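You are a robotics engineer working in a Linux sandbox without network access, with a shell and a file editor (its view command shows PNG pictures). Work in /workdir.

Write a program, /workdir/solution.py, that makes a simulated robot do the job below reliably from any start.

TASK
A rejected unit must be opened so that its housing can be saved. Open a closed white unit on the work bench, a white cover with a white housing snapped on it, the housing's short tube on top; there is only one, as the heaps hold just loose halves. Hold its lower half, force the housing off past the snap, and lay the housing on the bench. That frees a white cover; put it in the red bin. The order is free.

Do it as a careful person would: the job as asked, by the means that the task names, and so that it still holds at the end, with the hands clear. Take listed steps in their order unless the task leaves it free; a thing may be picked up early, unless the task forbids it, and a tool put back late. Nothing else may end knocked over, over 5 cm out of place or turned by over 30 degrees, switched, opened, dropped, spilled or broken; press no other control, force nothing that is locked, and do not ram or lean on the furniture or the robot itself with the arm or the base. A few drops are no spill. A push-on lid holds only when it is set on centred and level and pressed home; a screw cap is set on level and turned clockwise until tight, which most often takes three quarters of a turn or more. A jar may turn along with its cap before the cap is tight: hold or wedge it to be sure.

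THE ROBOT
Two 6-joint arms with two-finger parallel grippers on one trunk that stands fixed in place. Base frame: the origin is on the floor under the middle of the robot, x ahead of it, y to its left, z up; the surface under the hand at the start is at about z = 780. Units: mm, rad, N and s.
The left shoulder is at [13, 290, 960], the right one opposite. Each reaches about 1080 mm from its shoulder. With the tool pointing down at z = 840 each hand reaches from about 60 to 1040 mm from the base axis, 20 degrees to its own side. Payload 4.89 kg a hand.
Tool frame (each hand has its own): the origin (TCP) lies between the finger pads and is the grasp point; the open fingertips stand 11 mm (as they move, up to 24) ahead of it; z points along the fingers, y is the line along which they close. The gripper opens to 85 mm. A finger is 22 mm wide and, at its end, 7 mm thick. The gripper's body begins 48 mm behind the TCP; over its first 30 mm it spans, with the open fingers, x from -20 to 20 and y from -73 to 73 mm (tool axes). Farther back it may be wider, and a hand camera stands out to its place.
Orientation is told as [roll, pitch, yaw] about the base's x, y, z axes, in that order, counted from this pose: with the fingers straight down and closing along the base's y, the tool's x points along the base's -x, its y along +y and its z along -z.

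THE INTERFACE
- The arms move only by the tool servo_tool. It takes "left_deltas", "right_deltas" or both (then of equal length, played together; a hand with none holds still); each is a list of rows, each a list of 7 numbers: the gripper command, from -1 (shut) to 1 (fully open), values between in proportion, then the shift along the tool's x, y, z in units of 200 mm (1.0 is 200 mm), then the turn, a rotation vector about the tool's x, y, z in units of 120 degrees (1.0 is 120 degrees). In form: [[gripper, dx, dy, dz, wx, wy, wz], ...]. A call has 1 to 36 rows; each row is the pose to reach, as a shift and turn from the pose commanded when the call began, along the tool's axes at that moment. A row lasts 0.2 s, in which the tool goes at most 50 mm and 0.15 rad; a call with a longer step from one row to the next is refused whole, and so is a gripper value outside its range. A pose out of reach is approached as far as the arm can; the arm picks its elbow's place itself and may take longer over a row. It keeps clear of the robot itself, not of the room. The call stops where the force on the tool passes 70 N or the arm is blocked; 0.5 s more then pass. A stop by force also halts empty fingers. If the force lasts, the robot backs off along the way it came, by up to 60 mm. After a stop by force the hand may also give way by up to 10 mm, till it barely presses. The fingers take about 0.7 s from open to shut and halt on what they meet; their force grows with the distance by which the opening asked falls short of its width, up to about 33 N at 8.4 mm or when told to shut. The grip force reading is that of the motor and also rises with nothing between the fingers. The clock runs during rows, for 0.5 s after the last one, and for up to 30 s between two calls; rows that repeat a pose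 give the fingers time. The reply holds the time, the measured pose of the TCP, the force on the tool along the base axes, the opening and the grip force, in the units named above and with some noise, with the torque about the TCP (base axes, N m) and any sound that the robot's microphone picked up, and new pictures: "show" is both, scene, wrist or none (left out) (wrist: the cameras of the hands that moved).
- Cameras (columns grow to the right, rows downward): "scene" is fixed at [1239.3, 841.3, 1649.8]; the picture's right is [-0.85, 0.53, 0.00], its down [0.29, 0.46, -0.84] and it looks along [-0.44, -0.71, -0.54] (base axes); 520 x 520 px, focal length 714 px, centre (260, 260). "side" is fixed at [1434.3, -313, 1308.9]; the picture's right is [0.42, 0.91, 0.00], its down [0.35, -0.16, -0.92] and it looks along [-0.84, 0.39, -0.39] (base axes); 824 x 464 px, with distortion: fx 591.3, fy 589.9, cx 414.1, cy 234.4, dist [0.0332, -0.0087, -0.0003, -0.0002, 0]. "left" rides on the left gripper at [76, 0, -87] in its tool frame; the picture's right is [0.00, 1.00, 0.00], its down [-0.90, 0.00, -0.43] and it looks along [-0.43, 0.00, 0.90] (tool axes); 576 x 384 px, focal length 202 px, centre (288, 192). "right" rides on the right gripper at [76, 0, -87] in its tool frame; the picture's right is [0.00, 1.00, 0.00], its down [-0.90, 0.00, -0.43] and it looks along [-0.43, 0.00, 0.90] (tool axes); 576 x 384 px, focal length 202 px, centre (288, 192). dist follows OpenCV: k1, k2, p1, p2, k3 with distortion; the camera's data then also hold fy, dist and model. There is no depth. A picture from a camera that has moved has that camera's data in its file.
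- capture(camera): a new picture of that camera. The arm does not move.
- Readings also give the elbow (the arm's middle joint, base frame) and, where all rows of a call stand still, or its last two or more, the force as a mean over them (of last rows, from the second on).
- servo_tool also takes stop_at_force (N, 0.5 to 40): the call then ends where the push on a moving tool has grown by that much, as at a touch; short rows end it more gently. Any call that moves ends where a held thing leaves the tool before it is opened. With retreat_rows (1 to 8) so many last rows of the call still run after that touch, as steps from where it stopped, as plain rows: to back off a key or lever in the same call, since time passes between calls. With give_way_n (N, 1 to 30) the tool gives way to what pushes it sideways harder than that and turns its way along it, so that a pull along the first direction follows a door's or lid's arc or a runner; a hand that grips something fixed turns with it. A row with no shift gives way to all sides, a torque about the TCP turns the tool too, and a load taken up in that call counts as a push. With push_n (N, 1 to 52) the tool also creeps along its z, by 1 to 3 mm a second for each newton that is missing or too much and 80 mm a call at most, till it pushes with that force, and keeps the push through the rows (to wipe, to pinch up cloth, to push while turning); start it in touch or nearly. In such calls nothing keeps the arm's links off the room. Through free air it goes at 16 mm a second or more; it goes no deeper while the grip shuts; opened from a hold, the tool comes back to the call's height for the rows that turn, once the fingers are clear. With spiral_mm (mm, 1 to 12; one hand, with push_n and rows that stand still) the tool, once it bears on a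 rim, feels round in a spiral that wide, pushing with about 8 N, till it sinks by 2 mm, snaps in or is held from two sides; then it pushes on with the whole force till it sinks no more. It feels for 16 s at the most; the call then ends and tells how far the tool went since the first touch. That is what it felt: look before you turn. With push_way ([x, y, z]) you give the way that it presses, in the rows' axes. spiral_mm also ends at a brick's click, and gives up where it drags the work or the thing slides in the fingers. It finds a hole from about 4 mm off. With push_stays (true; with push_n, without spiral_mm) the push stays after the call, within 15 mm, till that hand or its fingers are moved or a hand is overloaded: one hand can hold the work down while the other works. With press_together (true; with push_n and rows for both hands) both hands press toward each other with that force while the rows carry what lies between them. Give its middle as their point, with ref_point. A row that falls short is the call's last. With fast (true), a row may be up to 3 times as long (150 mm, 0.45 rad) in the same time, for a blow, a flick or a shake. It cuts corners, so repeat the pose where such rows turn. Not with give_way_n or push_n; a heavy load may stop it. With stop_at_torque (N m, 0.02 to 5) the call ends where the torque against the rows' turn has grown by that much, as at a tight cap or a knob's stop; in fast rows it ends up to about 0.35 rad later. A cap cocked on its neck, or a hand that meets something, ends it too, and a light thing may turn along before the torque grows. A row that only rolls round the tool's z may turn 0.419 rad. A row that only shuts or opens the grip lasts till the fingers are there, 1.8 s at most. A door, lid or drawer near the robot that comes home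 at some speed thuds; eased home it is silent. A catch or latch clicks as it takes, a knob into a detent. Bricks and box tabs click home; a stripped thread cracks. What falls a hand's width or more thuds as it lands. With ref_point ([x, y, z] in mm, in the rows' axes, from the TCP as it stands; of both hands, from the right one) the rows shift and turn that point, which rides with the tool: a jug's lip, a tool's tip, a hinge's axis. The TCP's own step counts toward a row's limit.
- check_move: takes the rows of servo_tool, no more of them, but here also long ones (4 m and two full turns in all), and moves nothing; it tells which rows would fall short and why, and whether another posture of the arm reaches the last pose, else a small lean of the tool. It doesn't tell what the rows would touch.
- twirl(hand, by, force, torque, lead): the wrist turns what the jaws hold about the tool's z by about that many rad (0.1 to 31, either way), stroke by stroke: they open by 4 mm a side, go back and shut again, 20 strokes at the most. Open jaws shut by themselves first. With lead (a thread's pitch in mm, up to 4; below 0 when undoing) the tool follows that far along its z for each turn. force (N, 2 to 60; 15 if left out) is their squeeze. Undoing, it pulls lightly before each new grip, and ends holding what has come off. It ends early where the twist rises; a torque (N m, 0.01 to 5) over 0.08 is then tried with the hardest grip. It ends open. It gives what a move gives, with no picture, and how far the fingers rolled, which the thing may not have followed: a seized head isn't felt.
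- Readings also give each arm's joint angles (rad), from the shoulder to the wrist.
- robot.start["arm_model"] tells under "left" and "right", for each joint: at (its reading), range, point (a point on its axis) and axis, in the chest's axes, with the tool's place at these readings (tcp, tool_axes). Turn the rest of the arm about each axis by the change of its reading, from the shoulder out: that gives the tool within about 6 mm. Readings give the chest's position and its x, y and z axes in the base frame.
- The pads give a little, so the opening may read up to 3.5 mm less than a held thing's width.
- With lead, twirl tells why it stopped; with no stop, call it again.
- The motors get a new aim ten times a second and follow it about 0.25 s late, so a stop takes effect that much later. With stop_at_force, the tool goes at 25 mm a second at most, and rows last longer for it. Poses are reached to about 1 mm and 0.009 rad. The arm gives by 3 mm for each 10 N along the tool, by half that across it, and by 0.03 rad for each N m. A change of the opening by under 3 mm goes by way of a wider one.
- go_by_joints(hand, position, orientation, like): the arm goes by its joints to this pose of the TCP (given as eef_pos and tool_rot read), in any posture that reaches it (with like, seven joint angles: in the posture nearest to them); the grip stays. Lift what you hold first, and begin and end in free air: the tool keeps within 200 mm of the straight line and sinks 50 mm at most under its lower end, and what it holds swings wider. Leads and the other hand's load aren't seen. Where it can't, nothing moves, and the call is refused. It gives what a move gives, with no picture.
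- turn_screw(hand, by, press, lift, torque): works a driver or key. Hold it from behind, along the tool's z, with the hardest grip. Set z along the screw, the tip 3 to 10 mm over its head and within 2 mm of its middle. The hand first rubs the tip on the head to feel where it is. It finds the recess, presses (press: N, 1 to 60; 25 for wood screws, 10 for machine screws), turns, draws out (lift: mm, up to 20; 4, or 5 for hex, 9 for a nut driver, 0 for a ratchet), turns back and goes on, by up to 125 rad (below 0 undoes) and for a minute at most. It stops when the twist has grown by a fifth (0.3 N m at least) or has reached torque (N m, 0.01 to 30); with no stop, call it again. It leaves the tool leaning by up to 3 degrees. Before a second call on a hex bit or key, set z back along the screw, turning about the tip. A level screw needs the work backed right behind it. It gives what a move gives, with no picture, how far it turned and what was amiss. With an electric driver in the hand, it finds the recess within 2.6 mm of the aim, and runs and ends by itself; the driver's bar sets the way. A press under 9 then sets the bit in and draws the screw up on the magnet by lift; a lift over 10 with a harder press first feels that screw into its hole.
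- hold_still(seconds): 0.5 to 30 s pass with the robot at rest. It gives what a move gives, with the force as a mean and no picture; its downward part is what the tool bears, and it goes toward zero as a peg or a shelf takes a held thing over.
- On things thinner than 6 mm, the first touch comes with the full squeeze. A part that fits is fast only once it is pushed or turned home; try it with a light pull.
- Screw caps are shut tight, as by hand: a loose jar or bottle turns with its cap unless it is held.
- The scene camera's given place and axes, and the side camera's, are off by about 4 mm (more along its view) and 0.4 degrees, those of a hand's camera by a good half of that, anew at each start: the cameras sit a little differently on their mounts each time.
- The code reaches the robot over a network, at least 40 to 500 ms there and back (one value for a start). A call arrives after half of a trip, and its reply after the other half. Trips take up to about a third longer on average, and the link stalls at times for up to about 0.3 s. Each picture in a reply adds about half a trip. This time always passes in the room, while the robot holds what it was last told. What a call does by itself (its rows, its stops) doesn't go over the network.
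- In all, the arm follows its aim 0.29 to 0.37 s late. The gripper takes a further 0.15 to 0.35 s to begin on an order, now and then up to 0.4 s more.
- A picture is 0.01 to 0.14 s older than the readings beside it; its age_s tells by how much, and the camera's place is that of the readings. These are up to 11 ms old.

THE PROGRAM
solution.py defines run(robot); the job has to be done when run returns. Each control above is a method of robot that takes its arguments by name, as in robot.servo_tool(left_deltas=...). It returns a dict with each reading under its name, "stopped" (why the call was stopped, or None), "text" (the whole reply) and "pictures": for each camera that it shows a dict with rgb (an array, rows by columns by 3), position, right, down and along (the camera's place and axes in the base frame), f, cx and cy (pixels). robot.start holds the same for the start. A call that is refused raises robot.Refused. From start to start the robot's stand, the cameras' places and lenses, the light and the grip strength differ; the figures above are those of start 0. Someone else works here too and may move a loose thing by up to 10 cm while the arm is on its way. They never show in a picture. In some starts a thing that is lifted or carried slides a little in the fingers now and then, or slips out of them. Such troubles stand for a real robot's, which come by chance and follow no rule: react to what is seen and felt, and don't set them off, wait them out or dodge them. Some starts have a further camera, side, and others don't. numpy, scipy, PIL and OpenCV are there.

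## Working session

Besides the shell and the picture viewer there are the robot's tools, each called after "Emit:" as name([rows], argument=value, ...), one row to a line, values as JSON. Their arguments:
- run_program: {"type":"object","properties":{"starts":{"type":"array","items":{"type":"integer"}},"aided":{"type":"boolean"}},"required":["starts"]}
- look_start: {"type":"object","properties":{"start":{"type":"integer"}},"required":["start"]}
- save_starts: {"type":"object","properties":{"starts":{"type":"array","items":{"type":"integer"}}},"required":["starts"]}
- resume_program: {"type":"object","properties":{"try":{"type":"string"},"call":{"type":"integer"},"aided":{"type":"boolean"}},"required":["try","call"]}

Start 0 reads:
time_s: 0.0
left_eef_pos: [455.2, 132.8, 1193.1]
left_tool_rot: [0.0, 0.0, 0.0]
left_ft_force: [0.0, -0.9, -0.2]
left_wrist_torque: [0.04, -0.05, 0.04]
left_opening: 84.9
left_grip_force: 0.1
left_joint angles: [0.351, -0.044, 0.0, 1.487, 1.442, 1.571, 0.351]
left_elbow: [38.1, 421.4, 1383.5]
right_eef_pos: [527.1, -190.5, 1160.4]
right_tool_rot: [0.0, 0.0, 0.0]
right_ft_force: [0.2, 0.3, 0.8]
right_wrist_torque: [0.01, 0.0, 0.02]
right_opening: 85.3
right_grip_force: 0.1
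right_joint angles: [0.197, 0.028, 0.0, 1.499, 1.525, 1.571, 0.197]
right_elbow: [71.6, -410.7, 1385.3]
chest position: [-0.1, -0.2, 960.0]
chest axes: [[1.0, -0.0002, 0.0], [0.0002, 1.0, 0.0], [0.0, 0.0, 1.0]]
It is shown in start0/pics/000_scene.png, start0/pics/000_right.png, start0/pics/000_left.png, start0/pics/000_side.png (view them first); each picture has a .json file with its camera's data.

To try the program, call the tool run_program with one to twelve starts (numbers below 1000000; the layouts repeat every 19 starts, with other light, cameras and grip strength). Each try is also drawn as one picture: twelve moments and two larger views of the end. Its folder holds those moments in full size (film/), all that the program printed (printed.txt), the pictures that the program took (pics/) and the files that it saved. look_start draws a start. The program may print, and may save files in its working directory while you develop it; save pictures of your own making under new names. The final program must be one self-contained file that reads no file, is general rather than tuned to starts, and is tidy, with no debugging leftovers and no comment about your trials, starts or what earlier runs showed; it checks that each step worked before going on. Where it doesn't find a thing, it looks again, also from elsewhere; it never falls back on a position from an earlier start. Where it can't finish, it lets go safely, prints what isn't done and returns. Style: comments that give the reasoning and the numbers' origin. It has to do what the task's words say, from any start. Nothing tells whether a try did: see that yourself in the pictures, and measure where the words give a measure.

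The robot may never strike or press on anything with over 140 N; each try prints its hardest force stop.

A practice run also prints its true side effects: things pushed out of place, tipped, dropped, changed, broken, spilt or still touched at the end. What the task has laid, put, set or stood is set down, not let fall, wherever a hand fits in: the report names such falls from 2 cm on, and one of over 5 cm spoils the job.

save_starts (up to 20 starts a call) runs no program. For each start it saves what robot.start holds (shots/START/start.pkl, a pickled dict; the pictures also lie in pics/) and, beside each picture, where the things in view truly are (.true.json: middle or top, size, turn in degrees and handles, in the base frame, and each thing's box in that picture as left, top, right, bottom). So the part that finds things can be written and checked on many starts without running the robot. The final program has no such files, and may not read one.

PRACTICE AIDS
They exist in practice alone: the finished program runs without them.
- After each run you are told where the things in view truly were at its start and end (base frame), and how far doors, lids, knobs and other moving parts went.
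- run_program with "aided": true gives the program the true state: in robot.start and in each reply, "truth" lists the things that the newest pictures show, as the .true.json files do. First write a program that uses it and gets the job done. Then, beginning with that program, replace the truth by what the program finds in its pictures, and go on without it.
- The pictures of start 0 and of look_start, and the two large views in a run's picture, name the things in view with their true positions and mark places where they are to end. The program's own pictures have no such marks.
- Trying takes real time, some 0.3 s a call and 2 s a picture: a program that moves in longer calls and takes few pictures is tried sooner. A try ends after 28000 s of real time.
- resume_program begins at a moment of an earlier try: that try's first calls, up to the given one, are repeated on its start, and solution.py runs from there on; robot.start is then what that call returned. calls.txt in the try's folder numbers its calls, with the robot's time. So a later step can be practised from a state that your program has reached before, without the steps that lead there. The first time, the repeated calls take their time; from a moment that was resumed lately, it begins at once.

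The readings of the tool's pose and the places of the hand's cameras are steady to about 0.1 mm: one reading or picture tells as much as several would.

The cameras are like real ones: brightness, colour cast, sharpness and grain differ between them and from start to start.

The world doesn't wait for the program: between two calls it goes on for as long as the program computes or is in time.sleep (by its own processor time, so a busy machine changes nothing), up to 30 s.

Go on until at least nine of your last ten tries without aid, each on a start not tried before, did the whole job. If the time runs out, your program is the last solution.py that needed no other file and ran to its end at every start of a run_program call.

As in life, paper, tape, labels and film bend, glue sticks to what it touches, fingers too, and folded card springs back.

```bash
cd /workdir; ls -laR . | head -50; cat start0/pics/*.json; nproc; free -g; python3 -c "import cv2,scipy,numpy;print(cv2.__version__,scipy.__version__,numpy.__version__)"
```

```text
.:
total 16
drwxr-xr-x  4 agent agent 4096 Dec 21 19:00 .
drwxr-xr-x 22 root  root  4096 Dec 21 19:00 ..
drwxr-xr-x  2 agent agent 4096 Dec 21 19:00 pics
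drwxr-xr-x  3 agent agent 4096 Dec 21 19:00 start0

./pics:
total 8
drwxr-xr-x 2 agent agent 4096 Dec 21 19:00 .
drwxr-xr-x 4 agent agent 4096 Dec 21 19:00 ..

./start0:
total 12
drwxr-xr-x 3 agent agent 4096 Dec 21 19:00 .
drwxr-xr-x 4 agent agent 4096 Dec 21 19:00 ..
drwxr-xr-x 2 agent agent 4096 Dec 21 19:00 pics

./start0/pics:
total 1360
drwxr-xr-x 2 agent agent   4096 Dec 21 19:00 .
drwxr-xr-x 3 agent agent   4096 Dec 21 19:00 ..
-rw-r--r-- 1 agent agent    188 Jan  1  1970 000_left.json
-rw-r--r-- 1 agent agent 264969 Jan  1  1970 000_left.png
-rw-r--r-- 1 agent agent    194 Jan  1  1970 000_right.json
-rw-r--r-- 1 agent agent 277526 Jan  1  1970 000_right.png
-rw-r--r-- 1 agent agent    196 Jan  1  1970 000_scene.json
-rw-r--r-- 1 agent agent 359077 Jan  1  1970 000_scene.png
-rw-r--r-- 1 agent agent    275 Jan  1  1970 000_side.json
-rw-r--r-- 1 agent agent 459689 Jan  1  1970 000_side.png
{"position": [379.6, 133.4, 1278.5], "right": [0.0008, 1.0, 0.0005], "down": [0.903, -0.0009, 0.4297], "along": [0.4297, 0.0, -0.903], "f": 202.0, "cx": 288.0, "cy": 192.0, "age_s": 0.026}{"position": [450.8, -190.1, 1247.5], "right": [0.0006, 1.0, 0.0006], "down": [0.9029, -0.0009, 0.4299], "along": [0.4299, 0.0004, -0.9029], "f": 202.0, "cx": 288.0, "cy": 192.0, "age_s": 0.047}{"position": [1239.3, 841.3, 1649.8], "right": [-0.8489, 0.5285, 0.0], "down": [0.2858, 0.459, -0.8412], "along": [-0.4446, -0.7141, -0.5407], "f": 714.3, "cx": 260.0, "cy": 260.0, "age_s": 0.076}{"position": [1434.3, -313.0, 1308.9], "right": [0.4193, 0.9079, 0.0], "down": [0.355, -0.164, -0.9204], "along": [-0.8356, 0.3859, -0.3911], "f": 591.3, "cx": 414.1, "cy": 234.4, "fy": 589.9, "dist": [0.0332, -0.0087, -0.0003, -0.0002, 0], "model": "radial", "age_s": 0.108}2
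               total        used        free      shared  buff/cache   available
Mem:               3           0           3           0           0           3
Swap:              0           0           0
4.12.0 1.16.1 2.3.5
```

View /workdir/start0/pics/000_scene.png

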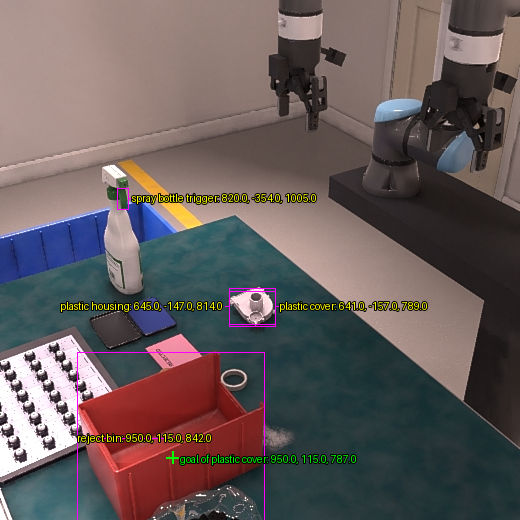

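View /workdir/start0/pics/000_right.png

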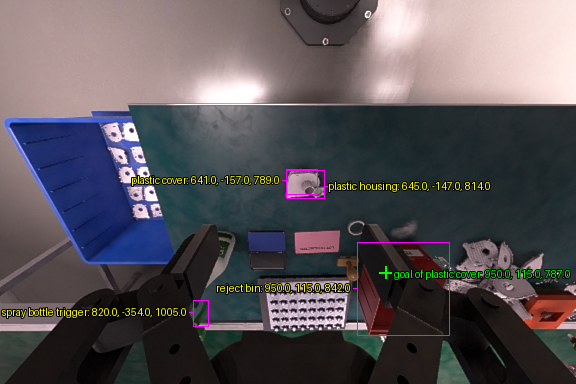

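View /workdir/start0/pics/000_left.png

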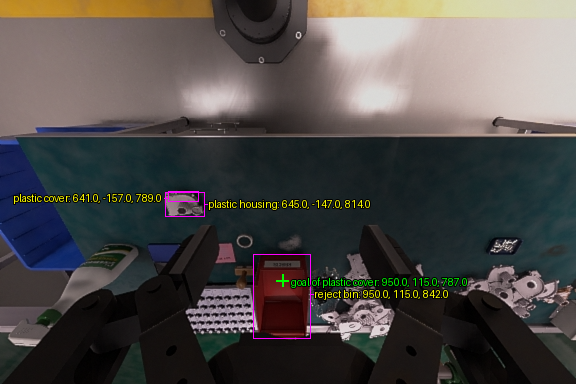

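View /workdir/start0/pics/000_side.png

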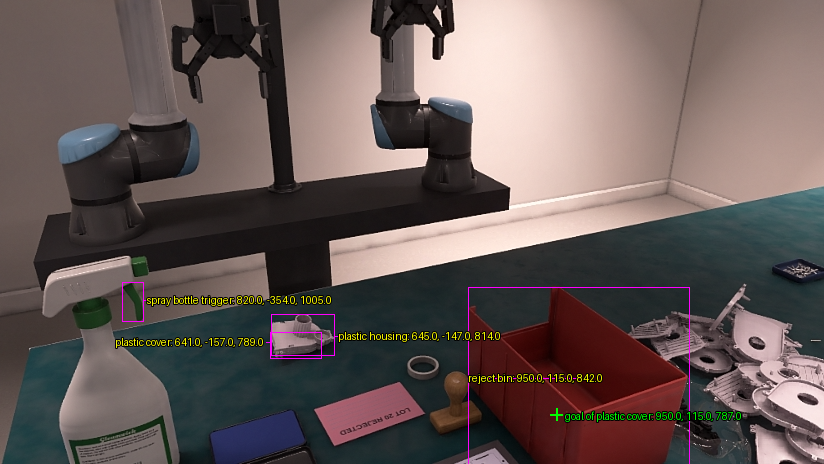

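Emit:
save_starts(starts=[0,1,2,3,4,5,6,7,8,9,10,11,12,13,14,15,16,17,18])

```text
shots/0: start.pkl, pics/000_scene.true.json, pics/000_right.true.json, pics/000_left.true.json, pics/000_side.true.json
shots/1: start.pkl, pics/000_scene.true.json, pics/000_right.true.json, pics/000_left.true.json, pics/000_side.true.json
shots/2: start.pkl, pics/000_scene.true.json, pics/000_right.true.json, pics/000_left.true.json, pics/000_side.true.json
shots/3: start.pkl, pics/000_scene.true.json, pics/000_right.true.json, pics/000_left.true.json, pics/000_side.true.json
shots/4: start.pkl, pics/000_scene.true.json, pics/000_right.true.json, pics/000_left.true.json, pics/000_side.true.json
shots/5: start.pkl, pics/000_scene.true.json, pics/000_right.true.json, pics/000_left.true.json, pics/000_side.true.json
shots/6: start.pkl, pics/000_scene.true.json, pics/000_right.true.json, pics/000_left.true.json, pics/000_side.true.json
shots/7: start.pkl, pics/000_scene.true.json, pics/000_right.true.json, pics/000_left.true.json, pics/000_side.true.json
shots/8: start.pkl, pics/000_scene.true.json, pics/000_right.true.json, pics/000_left.true.json, pics/000_side.true.json
shots/9: start.pkl, pics/000_scene.true.json, pics/000_right.true.json, pics/000_left.true.json, pics/000_side.true.json
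shots/10: start.pkl, pics/000_scene.true.json, pics/000_right.true.json, pics/000_left.true.json, pics/000_side.true.json
shots/11: start.pkl, pics/000_scene.true.json, pics/000_right.true.json, pics/000_left.true.json, pics/000_side.true.json
shots/12: start.pkl, pics/000_scene.true.json, pics/000_right.true.json, pics/000_left.true.json, pics/000_side.true.json
shots/13: start.pkl, pics/000_scene.true.json, pics/000_right.true.json, pics/000_left.true.json, pics/000_side.true.json
shots/14: start.pkl, pics/000_scene.true.json, pics/000_right.true.json, pics/000_left.true.json, pics/000_side.true.json
shots/15: start.pkl, pics/000_scene.true.json, pics/000_right.true.json, pics/000_left.true.json, pics/000_side.true.json
shots/16: start.pkl, pics/000_scene.true.json, pics/000_right.true.json, pics/000_left.true.json, pics/000_side.true.json
shots/17: start.pkl, pics/000_scene.true.json, pics/000_right.true.json, pics/000_left.true.json, pics/000_side.true.json
shots/18: start.pkl, pics/000_scene.true.json, pics/000_right.true.json, pics/000_left.true.json, pics/000_side.true.json
```

```bash
cd /workdir; cat shots/0/pics/000_right.true.json; echo; python3 -c "
import pickle,json,glob
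s=pickle.load(open('shots/0/start.pkl','rb'))
for k,v in s.items():
    if k=='pictures':
        for c,p in v.items(): print(c,{a:(b if a!='rgb' else b.shape) for a,b in p.items()})
    else: print(k,':',v)
for i in range(19):
    s=pickle.load(open(f'shots/{i}/start.pkl','rb'))
    print(i,list(s['pictures']),s['left_eef_pos'],s['right_eef_pos'],s['chest position'] if 'chest position' in s else '')
    seen={}
    for f in glob.glob(f'shots/{i}/pics/*.true.json'):
        d=json.load(open(f))
        for t in (d if isinstance(d,list) else d['things']):
            seen[t['name']]=t
    for n,t in seen.items(): print('    ',{k:v for k,v in t.items() if k!='box'})
"
```

```text
{"time_s": 0.0, "things": [{"name": "plastic cover", "centre": [641.0, -157.0, 789.0], "size": [81.0, 76.0, 19.0], "yaw": -89.0, "tilt": 13, "foot_top_z": [767.0, 810.0], "box": [286, 169, 317, 194]}, {"name": "reject bin", "centre": [950.0, 115.0, 842.0], "size": [150.0, 235.0, 125.0], "yaw": -90.0, "tilt": 0, "foot_top_z": [780.0, 905.0], "handles": [[836.0, 115.0, 845.0]], "box": [357, 242, 449, 335]}, {"name": "spray bottle trigger", "centre": [820.0, -354.0, 1005.0], "handles": [[820.0, -347.0, 1000.0]], "moves": "turns", "axis": [-1.0, 0.0, 0.0], "pivot": [820.0, -358.0, 1028.0], "now": -0.0, "shut_open": [0.0, 20.0], "box": [193, 300, 208, 326]}, {"name": "plastic housing", "centre": [645.0, -147.0, 814.0], "size": [92.0, 76.0, 34.0], "yaw": -89.0, "tilt": 13, "foot_top_z": [784.0, 844.0], "box": [286, 170, 324, 198]}]}
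stopped : None
text : time_s: 0.0
left_eef_pos: [455.2, 132.8, 1193.1]
left_tool_rot: [0.0, 0.0, 0.0]
left_ft_force: [0.0, -0.9, -0.2]
left_wrist_torque: [0.04, -0.05, 0.04]
left_opening: 84.9
left_grip_force: 0.1
left_joint angles: [0.351, -0.044, 0.0, 1.487, 1.442, 1.571, 0.351]
left_elbow: [38.1, 421.4, 1383.5]
right_eef_pos: [527.1, -190.5, 1160.4]
right_tool_rot: [0.0, 0.0, 0.0]
right_ft_force: [0.2, 0.3, 0.8]
right_wrist_torque: [0.01, 0.0, 0.02]
right_opening: 85.3
right_grip_force: 0.1
right_joint angles: [0.197, 0.028, 0.0, 1.499, 1.525, 1.571, 0.197]
right_elbow: [71.6, -410.7, 1385.3]
chest position: [-0.1, -0.2, 960.0]
chest axes: [[1.0, -0.0002, 0.0], [0.0002, 1.0, 0.0], [0.0, 0.0, 1.0]]
time_s : 0.0
left_eef_pos : [455.2, 132.8, 1193.1]
left_tool_rot : [0.0, 0.0, 0.0]
left_ft_force : [0.0, -0.9, -0.2]
left_wrist_torque : [0.04, -0.05, 0.04]
left_opening : 84.9
left_grip_force : 0.1
left_joint angles : [0.351, -0.044, 0.0, 1.487, 1.442, 1.571, 0.351]
left_elbow : [38.1, 421.4, 1383.5]
right_eef_pos : [527.1, -190.5, 1160.4]
right_tool_rot : [0.0, 0.0, 0.0]
right_ft_force : [0.2, 0.3, 0.8]
right_wrist_torque : [0.01, 0.0, 0.02]
right_opening : 85.3
right_grip_force : 0.1
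right_joint angles : [0.197, 0.028, 0.0, 1.499, 1.525, 1.571, 0.197]
right_elbow : [71.6, -410.7, 1385.3]
chest position : [-0.1, -0.2, 960.0]
chest axes : [[1.0, -0.0002, 0.0], [0.0002, 1.0, 0.0], [0.0, 0.0, 1.0]]
scene {'position': array([1239.3,  841.3, 1649.8]), 'right': array([-0.8489,  0.5285,  0.    ]), 'down': array([ 0.2858,  0.459 , -0.8412]), 'along': array([-0.4446, -0.7141, -0.5407]), 'f': 714.3, 'cx': 260.0, 'cy': 260.0, 'age_s': 0.076, 'rgb': (520, 520, 3)}
right {'position': array([ 450.8, -190.1, 1247.5]), 'right': array([6.e-04, 1.e+00, 6.e-04]), 'down': array([ 9.029e-01, -9.000e-04,  4.299e-01]), 'along': array([ 4.299e-01,  4.000e-04, -9.029e-01]), 'f': 202.0, 'cx': 288.0, 'cy': 192.0, 'age_s': 0.047, 'rgb': (384, 576, 3)}
left {'position': array([ 379.6,  133.4, 1278.5]), 'right': array([8.e-04, 1.e+00, 5.e-04]), 'down': array([ 9.030e-01, -9.000e-04,  4.297e-01]), 'along': array([ 0.4297,  0.    , -0.903 ]), 'f': 202.0, 'cx': 288.0, 'cy': 192.0, 'age_s': 0.026, 'rgb': (384, 576, 3)}
side {'position': array([1434.3, -313. , 1308.9]), 'right': array([0.4193, 0.9079, 0.    ]), 'down': array([ 0.355 , -0.164 , -0.9204]), 'along': array([-0.8356,  0.3859, -0.3911]), 'f': 591.3, 'cx': 414.1, 'cy': 234.4, 'fy': 589.9, 'dist': array([ 0.0332, -0.0087, -0.0003, -0.0002,  0.    ]), 'model': 'radial', 'age_s': 0.108, 'rgb': (464, 824, 3)}
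arm_model : {'left': {'at': [0.35046, -0.04433, 0.0, 1.4865, 1.44217, 1.5708, 0.35029], 'range': [[-2.96706, 2.96706], [-1.65806, 1.95477], [0.0, 0.0], [0.03491, 2.86234], [-1.15192, 4.76475], [-2.96706, 2.96706], [-3.05433, 3.05433]], 'point': [[60.0, 420.0, 0.0], [12.6, 290.4, 0.0], [12.6, 290.4, 0.0], [39.9, 419.9, 424.6], [405.0, 286.4, 474.9], [361.4, 167.1, 474.9], [455.3, 132.8, 374.9]], 'axis': [[0.0, 0.0, -1.0], [0.3433, 0.9392, 0.0], [0.0, 0.0, 0.0], [0.3433, 0.9392, 0.0], [-0.3433, -0.9392, 0.0], [0.9392, -0.3433, 0.0], [0.0, 0.0001, 1.0]], 'slides': [False, False, False, False, False, False, False], 'tcp': [455.3, 132.8, 232.8], 'tool_axes': [[-1.0, 0.0002, 0.0], [0.0002, 1.0, -0.0001], [0.0, -0.0001, -1.0]]}, 'right': {'at': [0.19652, 0.02705, 0.0, 1.49854, 1.52559, 1.5708, 0.1967], 'range': [[-2.96706, 2.96706], [-1.65806, 1.95477], [0.0, 0.0], [0.03491, 2.86234], [-1.15192, 4.76475], [-2.96706, 2.96706], [-3.05433, 3.05433]], 'point': [[60.0, -420.0, 0.0], [33.1, -284.7, 0.0], [33.1, -284.7, 0.0], [69.9, -410.9, 424.8], [454.0, -334.4, 442.5], [429.2, -209.9, 442.5], [527.3, -190.3, 342.5]], 'axis': [[0.0, 0.0, 1.0], [-0.1953, 0.9807, 0.0], [0.0, 0.0, 0.0], [-0.1953, 0.9807, 0.0], [0.1953, -0.9807, 0.0], [-0.9807, -0.1953, 0.0], [0.0, 0.0, -1.0]], 'slides': [False, False, False, False, False, False, False], 'tcp': [527.3, -190.3, 200.5], 'tool_axes': [[-1.0, 0.0002, 0.0], [0.0002, 1.0, 0.0], [0.0, 0.0, -1.0]]}}
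0 ['scene', 'right', 'left', 'side'] [455.2, 132.8, 1193.1] [527.1, -190.5, 1160.4] [-0.1, -0.2, 960.0]
     {'name': 'plastic cover', 'centre': [641.0, -157.0, 789.0], 'size': [81.0, 76.0, 19.0], 'yaw': -89.0, 'tilt': 13, 'foot_top_z': [767.0, 810.0]}
     {'name': 'reject bin', 'centre': [950.0, 115.0, 842.0], 'size': [150.0, 235.0, 125.0], 'yaw': -90.0, 'tilt': 0, 'foot_top_z': [780.0, 905.0], 'handles': [[836.0, 115.0, 845.0]]}
     {'name': 'spray bottle trigger', 'centre': [820.0, -354.0, 1005.0], 'handles': [[820.0, -347.0, 1000.0]], 'moves': 'turns', 'axis': [-1.0, 0.0, 0.0], 'pivot': [820.0, -358.0, 1028.0], 'now': -0.0, 'shut_open': [0.0, 20.0]}
     {'name': 'plastic housing', 'centre': [645.0, -147.0, 814.0], 'size': [92.0, 76.0, 34.0], 'yaw': -89.0, 'tilt': 13, 'foot_top_z': [784.0, 844.0]}
1 ['scene', 'right', 'left', 'side'] [560.5, 262.9, 1133.0] [499.0, -255.4, 1210.1] [0.0, 0.0, 959.9]
     {'name': 'plastic cover', 'centre': [805.0, 367.0, 805.0], 'size': [81.0, 76.0, 19.0], 'yaw': -71.0, 'tilt': 152, 'foot_top_z': [778.0, 832.0]}
     {'name': 'reject bin', 'centre': [900.0, 115.0, 842.0], 'size': [150.0, 235.0, 125.0], 'yaw': -90.0, 'tilt': 0, 'foot_top_z': [780.0, 905.0], 'handles': [[786.0, 115.0, 845.0]]}
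     {'name': 'spray bottle trigger', 'centre': [770.0, -354.0, 1005.0], 'handles': [[770.0, -347.0, 1000.0]], 'moves': 'turns', 'axis': [-1.0, 0.0, 0.0], 'pivot': [770.0, -358.0, 1028.0], 'now': -0.0, 'shut_open': [0.0, 20.0]}
     {'name': 'plastic housing', 'centre': [595.0, -147.0, 814.0], 'size': [92.0, 76.0, 34.0], 'yaw': -89.0, 'tilt': 13, 'foot_top_z': [784.0, 844.0]}
2 ['scene', 'right', 'left', 'side'] [451.3, 145.3, 1200.5] [512.8, -226.5, 1192.9] [0.1, -0.1, 960.1]
     {'name': 'plastic cover', 'centre': [541.0, -157.0, 789.0], 'size': [81.0, 76.0, 19.0], 'yaw': -89.0, 'tilt': 13, 'foot_top_z': [767.0, 810.0]}
     {'name': 'reject bin', 'centre': [850.0, 115.0, 842.0], 'size': [150.0, 235.0, 125.0], 'yaw': -90.0, 'tilt': 0, 'foot_top_z': [780.0, 905.0], 'handles': [[736.0, 115.0, 845.0]]}
     {'name': 'spray bottle trigger', 'centre': [720.0, -353.0, 1005.0], 'handles': [[720.0, -347.0, 1000.0]], 'moves': 'turns', 'axis': [-1.0, 0.0, 0.0], 'pivot': [720.0, -358.0, 1028.0], 'now': -0.0, 'shut_open': [0.0, 20.0]}
     {'name': 'plastic housing', 'centre': [545.0, -147.0, 814.0], 'size': [92.0, 76.0, 34.0], 'yaw': -89.0, 'tilt': 13, 'foot_top_z': [784.0, 844.0]}
     {'name': 'spray bottle', 'centre': [720.0, -390.0, 915.0], 'size': [111.0, 58.0, 270.0], 'yaw': -90.0, 'tilt': 0, 'foot_top_z': [780.0, 1050.0]}
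3 ['scene', 'right', 'left', 'side'] [503.9, 245.2, 1188.0] [489.6, -272.6, 1211.8] [-0.2, 0.2, 960.2]
     {'name': 'plastic cover', 'centre': [641.0, -157.0, 789.0], 'size': [81.0, 76.0, 19.0], 'yaw': -89.0, 'tilt': 13, 'foot_top_z': [767.0, 810.0]}
     {'name': 'reject bin', 'centre': [950.0, 115.0, 842.0], 'size': [150.0, 235.0, 125.0], 'yaw': -90.0, 'tilt': 0, 'foot_top_z': [780.0, 905.0], 'handles': [[836.0, 115.0, 845.0]]}
     {'name': 'spray bottle trigger', 'centre': [820.0, -354.0, 1005.0], 'handles': [[820.0, -347.0, 1000.0]], 'moves': 'turns', 'axis': [-1.0, 0.0, 0.0], 'pivot': [820.0, -358.0, 1028.0], 'now': -0.0, 'shut_open': [0.0, 20.0]}
4 ['scene', 'right', 'left', 'side'] [454.5, 135.6, 1191.0] [528.4, -186.5, 1134.4] [0.1, 0.1, 960.0]
     {'name': 'plastic cover', 'centre': [591.0, -157.0, 789.0], 'size': [81.0, 76.0, 19.0], 'yaw': -89.0, 'tilt': 13, 'foot_top_z': [767.0, 810.0]}
     {'name': 'reject bin', 'centre': [900.0, 115.0, 842.0], 'size': [150.0, 235.0, 125.0], 'yaw': -90.0, 'tilt': 0, 'foot_top_z': [780.0, 905.0], 'handles': [[786.0, 115.0, 845.0]]}
     {'name': 'spray bottle trigger', 'centre': [770.0, -353.0, 1005.0], 'handles': [[770.0, -346.0, 1000.0]], 'moves': 'turns', 'axis': [-1.0, 0.0, 0.0], 'pivot': [770.0, -357.0, 1028.0], 'now': -0.0, 'shut_open': [0.0, 20.0]}
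     {'name': 'plastic housing', 'centre': [595.0, -147.0, 814.0], 'size': [92.0, 76.0, 34.0], 'yaw': -89.0, 'tilt': 13, 'foot_top_z': [784.0, 844.0]}
     {'name': 'spray bottle', 'centre': [770.0, -390.0, 915.0], 'size': [111.0, 58.0, 270.0], 'yaw': -90.0, 'tilt': 0, 'foot_top_z': [780.0, 1050.0]}
     {'name': 'ink pad', 'centre': [779.0, -250.0, 784.0], 'size': [110.0, 72.0, 9.0], 'yaw': -90.0, 'tilt': 0, 'foot_top_z': [780.0, 789.0]}
     {'name': 'lot card', 'centre': [785.0, -105.0, 781.0], 'size': [127.0, 76.0, 2.0], 'yaw': -87.0, 'tilt': 0, 'foot_top_z': [780.0, 782.0]}
     {'name': 'empty tape core', 'centre': [730.0, 0.0, 785.0], 'size': [46.0, 46.0, 10.0], 'yaw': -90.0, 'tilt': 0, 'foot_top_z': [780.0, 790.0]}
5 ['scene', 'right', 'left', 'side'] [526.1, 193.3, 1163.6] [439.0, -180.4, 1233.9] [-0.1, -0.1, 960.0]
     {'name': 'plastic cover', 'centre': [541.0, -157.0, 789.0], 'size': [81.0, 76.0, 19.0], 'yaw': -89.0, 'tilt': 13, 'foot_top_z': [767.0, 810.0]}
     {'name': 'reject bin', 'centre': [850.0, 115.0, 842.0], 'size': [150.0, 235.0, 125.0], 'yaw': -90.0, 'tilt': 0, 'foot_top_z': [780.0, 905.0], 'handles': [[736.0, 115.0, 845.0]]}
     {'name': 'spray bottle trigger', 'centre': [720.0, -353.0, 1005.0], 'handles': [[720.0, -346.0, 1000.0]], 'moves': 'turns', 'axis': [-1.0, 0.0, 0.0], 'pivot': [720.0, -357.0, 1028.0], 'now': -0.0, 'shut_open': [0.0, 20.0]}
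     {'name': 'plastic housing', 'centre': [545.0, -147.0, 814.0], 'size': [92.0, 76.0, 34.0], 'yaw': -89.0, 'tilt': 13, 'foot_top_z': [784.0, 844.0]}
6 ['scene', 'right', 'left', 'side'] [508.0, 237.1, 1204.1] [530.0, -182.2, 1165.1] [-0.0, 0.1, 959.9]
     {'name': 'plastic cover', 'centre': [641.0, -157.0, 789.0], 'size': [81.0, 76.0, 19.0], 'yaw': -89.0, 'tilt': 13, 'foot_top_z': [767.0, 810.0]}
     {'name': 'reject bin', 'centre': [950.0, 115.0, 842.0], 'size': [150.0, 235.0, 125.0], 'yaw': -90.0, 'tilt': 0, 'foot_top_z': [780.0, 905.0], 'handles': [[836.0, 115.0, 845.0]]}
     {'name': 'spray bottle trigger', 'centre': [820.0, -353.0, 1005.0], 'handles': [[820.0, -346.0, 1000.0]], 'moves': 'turns', 'axis': [-1.0, 0.0, 0.0], 'pivot': [820.0, -357.0, 1028.0], 'now': -0.0, 'shut_open': [0.0, 20.0]}
     {'name': 'plastic housing', 'centre': [645.0, -147.0, 814.0], 'size': [92.0, 76.0, 34.0], 'yaw': -89.0, 'tilt': 13, 'foot_top_z': [784.0, 844.0]}
7 ['scene', 'right', 'left', 'side'] [514.4, 222.7, 1204.2] [498.4, -256.8, 1156.6] [-0.0, -0.1, 960.0]
     {'name': 'plastic cover', 'centre': [591.0, -157.0, 789.0], 'size': [81.0, 76.0, 19.0], 'yaw': -89.0, 'tilt': 13, 'foot_top_z': [767.0, 810.0]}
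     {'name': 'reject bin', 'centre': [900.0, 115.0, 842.0], 'size': [150.0, 235.0, 125.0], 'yaw': -90.0, 'tilt': 0, 'foot_top_z': [780.0, 905.0], 'handles': [[786.0, 115.0, 845.0]]}
     {'name': 'spray bottle trigger', 'centre': [770.0, -353.0, 1005.0], 'handles': [[770.0, -346.0, 1000.0]], 'moves': 'turns', 'axis': [-1.0, 0.0, 0.0], 'pivot': [770.0, -357.0, 1028.0], 'now': -0.0, 'shut_open': [0.0, 20.0]}
     {'name': 'plastic housing', 'centre': [595.0, -147.0, 814.0], 'size': [92.0, 76.0, 34.0], 'yaw': -89.0, 'tilt': 13, 'foot_top_z': [784.0, 844.0]}
     {'name': 'spray bottle', 'centre': [770.0, -390.0, 915.0], 'size': [111.0, 58.0, 270.0], 'yaw': -90.0, 'tilt': 0, 'foot_top_z': [780.0, 1050.0]}
8 ['scene', 'right', 'left', 'side'] [526.5, 192.6, 1174.5] [487.2, -277.0, 1136.0] [-0.0, -0.0, 960.0]
     {'name': 'plastic cover', 'centre': [541.0, -157.0, 789.0], 'size': [81.0, 76.0, 19.0], 'yaw': -89.0, 'tilt': 13, 'foot_top_z': [767.0, 810.0]}
     {'name': 'reject bin', 'centre': [850.0, 115.0, 842.0], 'size': [150.0, 235.0, 125.0], 'yaw': -90.0, 'tilt': 0, 'foot_top_z': [780.0, 905.0], 'handles': [[736.0, 115.0, 845.0]]}
     {'name': 'spray bottle trigger', 'centre': [720.0, -353.0, 1005.0], 'handles': [[720.0, -347.0, 1000.0]], 'moves': 'turns', 'axis': [-1.0, 0.0, 0.0], 'pivot': [720.0, -358.0, 1028.0], 'now': -0.0, 'shut_open': [0.0, 20.0]}
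     {'name': 'plastic housing', 'centre': [545.0, -147.0, 814.0], 'size': [92.0, 76.0, 34.0], 'yaw': -89.0, 'tilt': 13, 'foot_top_z': [784.0, 844.0]}
     {'name': 'spray bottle', 'centre': [720.0, -390.0, 915.0], 'size': [111.0, 58.0, 270.0], 'yaw': -90.0, 'tilt': 0, 'foot_top_z': [780.0, 1050.0]}
     {'name': 'ink pad', 'centre': [729.0, -250.0, 784.0], 'size': [110.0, 72.0, 9.0], 'yaw': -90.0, 'tilt': 0, 'foot_top_z': [780.0, 789.0]}
9 ['scene', 'right', 'left', 'side'] [524.4, 197.9, 1194.4] [508.6, -235.8, 1138.6] [-0.1, -0.1, 960.0]
     {'name': 'plastic cover', 'centre': [641.0, -157.0, 789.0], 'size': [81.0, 76.0, 19.0], 'yaw': -89.0, 'tilt': 13, 'foot_top_z': [767.0, 810.0]}
     {'name': 'reject bin', 'centre': [950.0, 115.0, 842.0], 'size': [150.0, 235.0, 125.0], 'yaw': -90.0, 'tilt': 0, 'foot_top_z': [780.0, 905.0], 'handles': [[836.0, 115.0, 845.0]]}
     {'name': 'spray bottle trigger', 'centre': [820.0, -354.0, 1005.0], 'handles': [[820.0, -347.0, 1000.0]], 'moves': 'turns', 'axis': [-1.0, 0.0, 0.0], 'pivot': [820.0, -358.0, 1028.0], 'now': -0.0, 'shut_open': [0.0, 20.0]}
     {'name': 'plastic housing', 'centre': [645.0, -147.0, 814.0], 'size': [92.0, 76.0, 34.0], 'yaw': -89.0, 'tilt': 13, 'foot_top_z': [784.0, 844.0]}
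     {'name': 'spray bottle', 'centre': [820.0, -390.0, 915.0], 'size': [111.0, 58.0, 270.0], 'yaw': -90.0, 'tilt': 0, 'foot_top_z': [780.0, 1050.0]}
10 ['scene', 'right', 'left', 'side'] [525.3, 196.0, 1185.8] [525.3, -196.1, 1159.9] [0.0, 0.1, 960.0]
     {'name': 'plastic cover', 'centre': [591.0, -157.0, 789.0], 'size': [81.0, 76.0, 19.0], 'yaw': -89.0, 'tilt': 13, 'foot_top_z': [767.0, 810.0]}
     {'name': 'reject bin', 'centre': [900.0, 115.0, 842.0], 'size': [150.0, 235.0, 125.0], 'yaw': -90.0, 'tilt': 0, 'foot_top_z': [780.0, 905.0], 'handles': [[786.0, 115.0, 845.0]]}
     {'name': 'spray bottle trigger', 'centre': [770.0, -354.0, 1005.0], 'handles': [[770.0, -347.0, 1000.0]], 'moves': 'turns', 'axis': [-1.0, 0.0, 0.0], 'pivot': [770.0, -358.0, 1028.0], 'now': -0.0, 'shut_open': [0.0, 20.0]}
     {'name': 'plastic housing', 'centre': [595.0, -147.0, 814.0], 'size': [92.0, 76.0, 34.0], 'yaw': -89.0, 'tilt': 13, 'foot_top_z': [784.0, 844.0]}
     {'name': 'spray bottle', 'centre': [770.0, -390.0, 915.0], 'size': [111.0, 58.0, 270.0], 'yaw': -90.0, 'tilt': 0, 'foot_top_z': [780.0, 1050.0]}
11 ['scene', 'right', 'left', 'side'] [515.1, 221.3, 1139.9] [514.8, -221.7, 1204.5] [-0.0, -0.0, 959.9]
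     {'name': 'plastic cover', 'centre': [755.0, 367.0, 805.0], 'size': [81.0, 76.0, 19.0], 'yaw': -71.0, 'tilt': 152, 'foot_top_z': [778.0, 832.0]}
     {'name': 'reject bin', 'centre': [850.0, 115.0, 842.0], 'size': [150.0, 235.0, 125.0], 'yaw': -90.0, 'tilt': 0, 'foot_top_z': [780.0, 905.0], 'handles': [[736.0, 115.0, 845.0]]}
     {'name': 'spray bottle trigger', 'centre': [720.0, -353.0, 1005.0], 'handles': [[720.0, -347.0, 1000.0]], 'moves': 'turns', 'axis': [-1.0, 0.0, 0.0], 'pivot': [720.0, -358.0, 1028.0], 'now': -0.0, 'shut_open': [0.0, 20.0]}
     {'name': 'plastic housing', 'centre': [545.0, -147.0, 814.0], 'size': [92.0, 76.0, 34.0], 'yaw': -89.0, 'tilt': 13, 'foot_top_z': [784.0, 844.0]}
     {'name': 'spray bottle', 'centre': [720.0, -390.0, 915.0], 'size': [111.0, 58.0, 270.0], 'yaw': -90.0, 'tilt': 0, 'foot_top_z': [780.0, 1050.0]}
     {'name': 'empty tape core', 'centre': [680.0, 0.0, 785.0], 'size': [46.0, 46.0, 10.0], 'yaw': -90.0, 'tilt': 0, 'foot_top_z': [780.0, 790.0]}
12 ['scene', 'right', 'left', 'side'] [519.1, 211.4, 1185.1] [442.6, -170.6, 1226.8] [-0.1, 0.0, 960.2]
     {'name': 'plastic cover', 'centre': [591.0, -157.0, 789.0], 'size': [81.0, 76.0, 19.0], 'yaw': -89.0, 'tilt': 13, 'foot_top_z': [767.0, 810.0]}
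     {'name': 'reject bin', 'centre': [900.0, 115.0, 842.0], 'size': [150.0, 235.0, 125.0], 'yaw': -90.0, 'tilt': 0, 'foot_top_z': [780.0, 905.0], 'handles': [[786.0, 115.0, 845.0]]}
     {'name': 'spray bottle trigger', 'centre': [770.0, -353.0, 1005.0], 'handles': [[770.0, -346.0, 1000.0]], 'moves': 'turns', 'axis': [-1.0, 0.0, 0.0], 'pivot': [770.0, -357.0, 1028.0], 'now': -0.0, 'shut_open': [0.0, 20.0]}
     {'name': 'plastic housing', 'centre': [595.0, -147.0, 814.0], 'size': [92.0, 76.0, 34.0], 'yaw': -89.0, 'tilt': 13, 'foot_top_z': [784.0, 844.0]}
13 ['scene', 'right', 'left', 'side'] [535.9, 163.9, 1164.3] [506.1, -240.7, 1127.5] [0.1, 0.1, 960.0]
     {'name': 'plastic cover', 'centre': [541.0, -157.0, 789.0], 'size': [81.0, 76.0, 19.0], 'yaw': -89.0, 'tilt': 13, 'foot_top_z': [767.0, 810.0]}
     {'name': 'reject bin', 'centre': [850.0, 115.0, 842.0], 'size': [150.0, 235.0, 125.0], 'yaw': -90.0, 'tilt': 0, 'foot_top_z': [780.0, 905.0], 'handles': [[736.0, 115.0, 845.0]]}
     {'name': 'spray bottle trigger', 'centre': [720.0, -353.0, 1005.0], 'handles': [[720.0, -347.0, 1000.0]], 'moves': 'turns', 'axis': [-1.0, 0.0, 0.0], 'pivot': [720.0, -358.0, 1028.0], 'now': -0.0, 'shut_open': [0.0, 20.0]}
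     {'name': 'plastic housing', 'centre': [545.0, -147.0, 814.0], 'size': [92.0, 76.0, 34.0], 'yaw': -89.0, 'tilt': 13, 'foot_top_z': [784.0, 844.0]}
     {'name': 'spray bottle', 'centre': [720.0, -390.0, 915.0], 'size': [111.0, 58.0, 270.0], 'yaw': -90.0, 'tilt': 0, 'foot_top_z': [780.0, 1050.0]}
     {'name': 'ink pad', 'centre': [729.0, -250.0, 784.0], 'size': [110.0, 72.0, 9.0], 'yaw': -90.0, 'tilt': 0, 'foot_top_z': [780.0, 789.0]}
     {'name': 'lot card', 'centre': [735.0, -105.0, 781.0], 'size': [127.0, 76.0, 2.0], 'yaw': -87.0, 'tilt': 0, 'foot_top_z': [780.0, 782.0]}
     {'name': 'empty tape core', 'centre': [680.0, 0.0, 785.0], 'size': [46.0, 46.0, 10.0], 'yaw': -90.0, 'tilt': 0, 'foot_top_z': [780.0, 790.0]}
14 ['scene', 'right', 'left', 'side'] [521.6, 205.3, 1192.2] [511.7, -229.4, 1157.1] [0.1, -0.0, 960.1]
     {'name': 'plastic cover', 'centre': [591.0, -157.0, 789.0], 'size': [81.0, 76.0, 19.0], 'yaw': -89.0, 'tilt': 13, 'foot_top_z': [767.0, 810.0]}
     {'name': 'reject bin', 'centre': [900.0, 115.0, 842.0], 'size': [150.0, 235.0, 125.0], 'yaw': -90.0, 'tilt': 0, 'foot_top_z': [780.0, 905.0], 'handles': [[786.0, 115.0, 845.0]]}
     {'name': 'spray bottle trigger', 'centre': [770.0, -354.0, 1005.0], 'handles': [[770.0, -347.0, 1000.0]], 'moves': 'turns', 'axis': [-1.0, 0.0, 0.0], 'pivot': [770.0, -358.0, 1028.0], 'now': -0.0, 'shut_open': [0.0, 20.0]}
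     {'name': 'plastic housing', 'centre': [595.0, -147.0, 814.0], 'size': [92.0, 76.0, 34.0], 'yaw': -89.0, 'tilt': 13, 'foot_top_z': [784.0, 844.0]}
     {'name': 'spray bottle', 'centre': [770.0, -390.0, 915.0], 'size': [111.0, 58.0, 270.0], 'yaw': -90.0, 'tilt': 0, 'foot_top_z': [780.0, 1050.0]}
15 ['scene', 'right', 'left', 'side'] [527.7, 189.1, 1145.3] [503.7, -245.9, 1207.5] [-0.0, -0.1, 959.9]
     {'name': 'plastic cover', 'centre': [541.0, -157.0, 789.0], 'size': [81.0, 76.0, 19.0], 'yaw': -89.0, 'tilt': 13, 'foot_top_z': [767.0, 810.0]}
     {'name': 'reject bin', 'centre': [850.0, 115.0, 842.0], 'size': [150.0, 235.0, 125.0], 'yaw': -90.0, 'tilt': 0, 'foot_top_z': [780.0, 905.0], 'handles': [[736.0, 115.0, 845.0]]}
     {'name': 'spray bottle trigger', 'centre': [720.0, -353.0, 1005.0], 'handles': [[720.0, -347.0, 1000.0]], 'moves': 'turns', 'axis': [-1.0, 0.0, 0.0], 'pivot': [720.0, -358.0, 1028.0], 'now': -0.0, 'shut_open': [0.0, 20.0]}
     {'name': 'plastic housing', 'centre': [545.0, -147.0, 814.0], 'size': [92.0, 76.0, 34.0], 'yaw': -89.0, 'tilt': 13, 'foot_top_z': [784.0, 844.0]}
     {'name': 'spray bottle', 'centre': [720.0, -390.0, 915.0], 'size': [111.0, 58.0, 270.0], 'yaw': -90.0, 'tilt': 0, 'foot_top_z': [780.0, 1050.0]}
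     {'name': 'empty tape core', 'centre': [680.0, 0.0, 785.0], 'size': [46.0, 46.0, 10.0], 'yaw': -90.0, 'tilt': 0, 'foot_top_z': [780.0, 790.0]}
16 ['scene', 'right', 'left', 'side'] [537.8, 157.5, 1142.0] [492.6, -267.8, 1229.1] [0.1, -0.1, 960.1]
     {'name': 'plastic cover', 'centre': [541.0, -157.0, 789.0], 'size': [81.0, 76.0, 19.0], 'yaw': -89.0, 'tilt': 13, 'foot_top_z': [767.0, 810.0]}
     {'name': 'reject bin', 'centre': [850.0, 115.0, 842.0], 'size': [150.0, 235.0, 125.0], 'yaw': -90.0, 'tilt': 0, 'foot_top_z': [780.0, 905.0], 'handles': [[736.0, 115.0, 845.0]]}
     {'name': 'spray bottle trigger', 'centre': [720.0, -353.0, 1005.0], 'handles': [[720.0, -347.0, 1000.0]], 'moves': 'turns', 'axis': [-1.0, 0.0, 0.0], 'pivot': [720.0, -358.0, 1028.0], 'now': -0.0, 'shut_open': [0.0, 20.0]}
     {'name': 'empty tape core', 'centre': [680.0, 0.0, 785.0], 'size': [46.0, 46.0, 10.0], 'yaw': -90.0, 'tilt': 0, 'foot_top_z': [780.0, 790.0]}
     {'name': 'spray bottle', 'centre': [720.0, -390.0, 915.0], 'size': [111.0, 58.0, 270.0], 'yaw': -90.0, 'tilt': 0, 'foot_top_z': [780.0, 1050.0]}
     {'name': 'plastic housing', 'centre': [545.0, -147.0, 814.0], 'size': [92.0, 76.0, 34.0], 'yaw': -89.0, 'tilt': 13, 'foot_top_z': [784.0, 844.0]}
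17 ['scene', 'right', 'left', 'side'] [519.0, 211.8, 1133.7] [490.6, -271.1, 1156.5] [-0.1, 0.0, 959.9]
     {'name': 'plastic cover', 'centre': [755.0, 367.0, 805.0], 'size': [81.0, 76.0, 19.0], 'yaw': -71.0, 'tilt': 152, 'foot_top_z': [778.0, 832.0]}
     {'name': 'reject bin', 'centre': [850.0, 115.0, 842.0], 'size': [150.0, 235.0, 125.0], 'yaw': -90.0, 'tilt': 0, 'foot_top_z': [780.0, 905.0], 'handles': [[736.0, 115.0, 845.0]]}
     {'name': 'spray bottle trigger', 'centre': [720.0, -353.0, 1005.0], 'handles': [[720.0, -346.0, 1000.0]], 'moves': 'turns', 'axis': [-1.0, 0.0, 0.0], 'pivot': [720.0, -357.0, 1028.0], 'now': -0.0, 'shut_open': [0.0, 20.0]}
     {'name': 'plastic housing', 'centre': [545.0, -147.0, 814.0], 'size': [92.0, 76.0, 34.0], 'yaw': -89.0, 'tilt': 13, 'foot_top_z': [784.0, 844.0]}
     {'name': 'spray bottle', 'centre': [720.0, -390.0, 915.0], 'size': [111.0, 58.0, 270.0], 'yaw': -90.0, 'tilt': 0, 'foot_top_z': [780.0, 1050.0]}
     {'name': 'empty tape core', 'centre': [680.0, 0.0, 785.0], 'size': [46.0, 46.0, 10.0], 'yaw': -90.0, 'tilt': 0, 'foot_top_z': [780.0, 790.0]}
     {'name': 'ink pad', 'centre': [729.0, -250.0, 784.0], 'size': [110.0, 72.0, 9.0], 'yaw': -90.0, 'tilt': 0, 'foot_top_z': [780.0, 789.0]}
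18 ['scene', 'right', 'left', 'side'] [586.3, 245.7, 1139.4] [501.5, -250.1, 1197.2] [0.0, 0.0, 959.8]
     {'name': 'plastic cover', 'centre': [774.0, 431.0, 802.0], 'size': [81.0, 76.0, 19.0], 'yaw': -127.0, 'tilt': 37, 'foot_top_z': [768.0, 835.0]}
     {'name': 'reject bin', 'centre': [850.0, 115.0, 842.0], 'size': [150.0, 235.0, 125.0], 'yaw': -90.0, 'tilt': 0, 'foot_top_z': [780.0, 905.0], 'handles': [[736.0, 115.0, 845.0]]}
     {'name': 'spray bottle trigger', 'centre': [720.0, -353.0, 1005.0], 'handles': [[720.0, -347.0, 1000.0]], 'moves': 'turns', 'axis': [-1.0, 0.0, 0.0], 'pivot': [720.0, -358.0, 1028.0], 'now': -0.0, 'shut_open': [0.0, 20.0]}
     {'name': 'plastic housing', 'centre': [545.0, -147.0, 814.0], 'size': [92.0, 76.0, 34.0], 'yaw': -89.0, 'tilt': 13, 'foot_top_z': [784.0, 844.0]}
     {'name': 'spray bottle', 'centre': [720.0, -390.0, 915.0], 'size': [111.0, 58.0, 270.0], 'yaw': -90.0, 'tilt': 0, 'foot_top_z': [780.0, 1050.0]}
     {'name': 'black pawl', 'centre': [851.0, 235.0, 786.0], 'size': [21.0, 14.0, 4.0], 'yaw': -125.0, 'tilt': 2, 'foot_top_z': [784.0, 789.0]}
     {'name': 'empty tape core', 'centre': [680.0, 0.0, 785.0], 'size': [46.0, 46.0, 10.0], 'yaw': -90.0, 'tilt': 0, 'foot_top_z': [780.0, 790.0]}
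```

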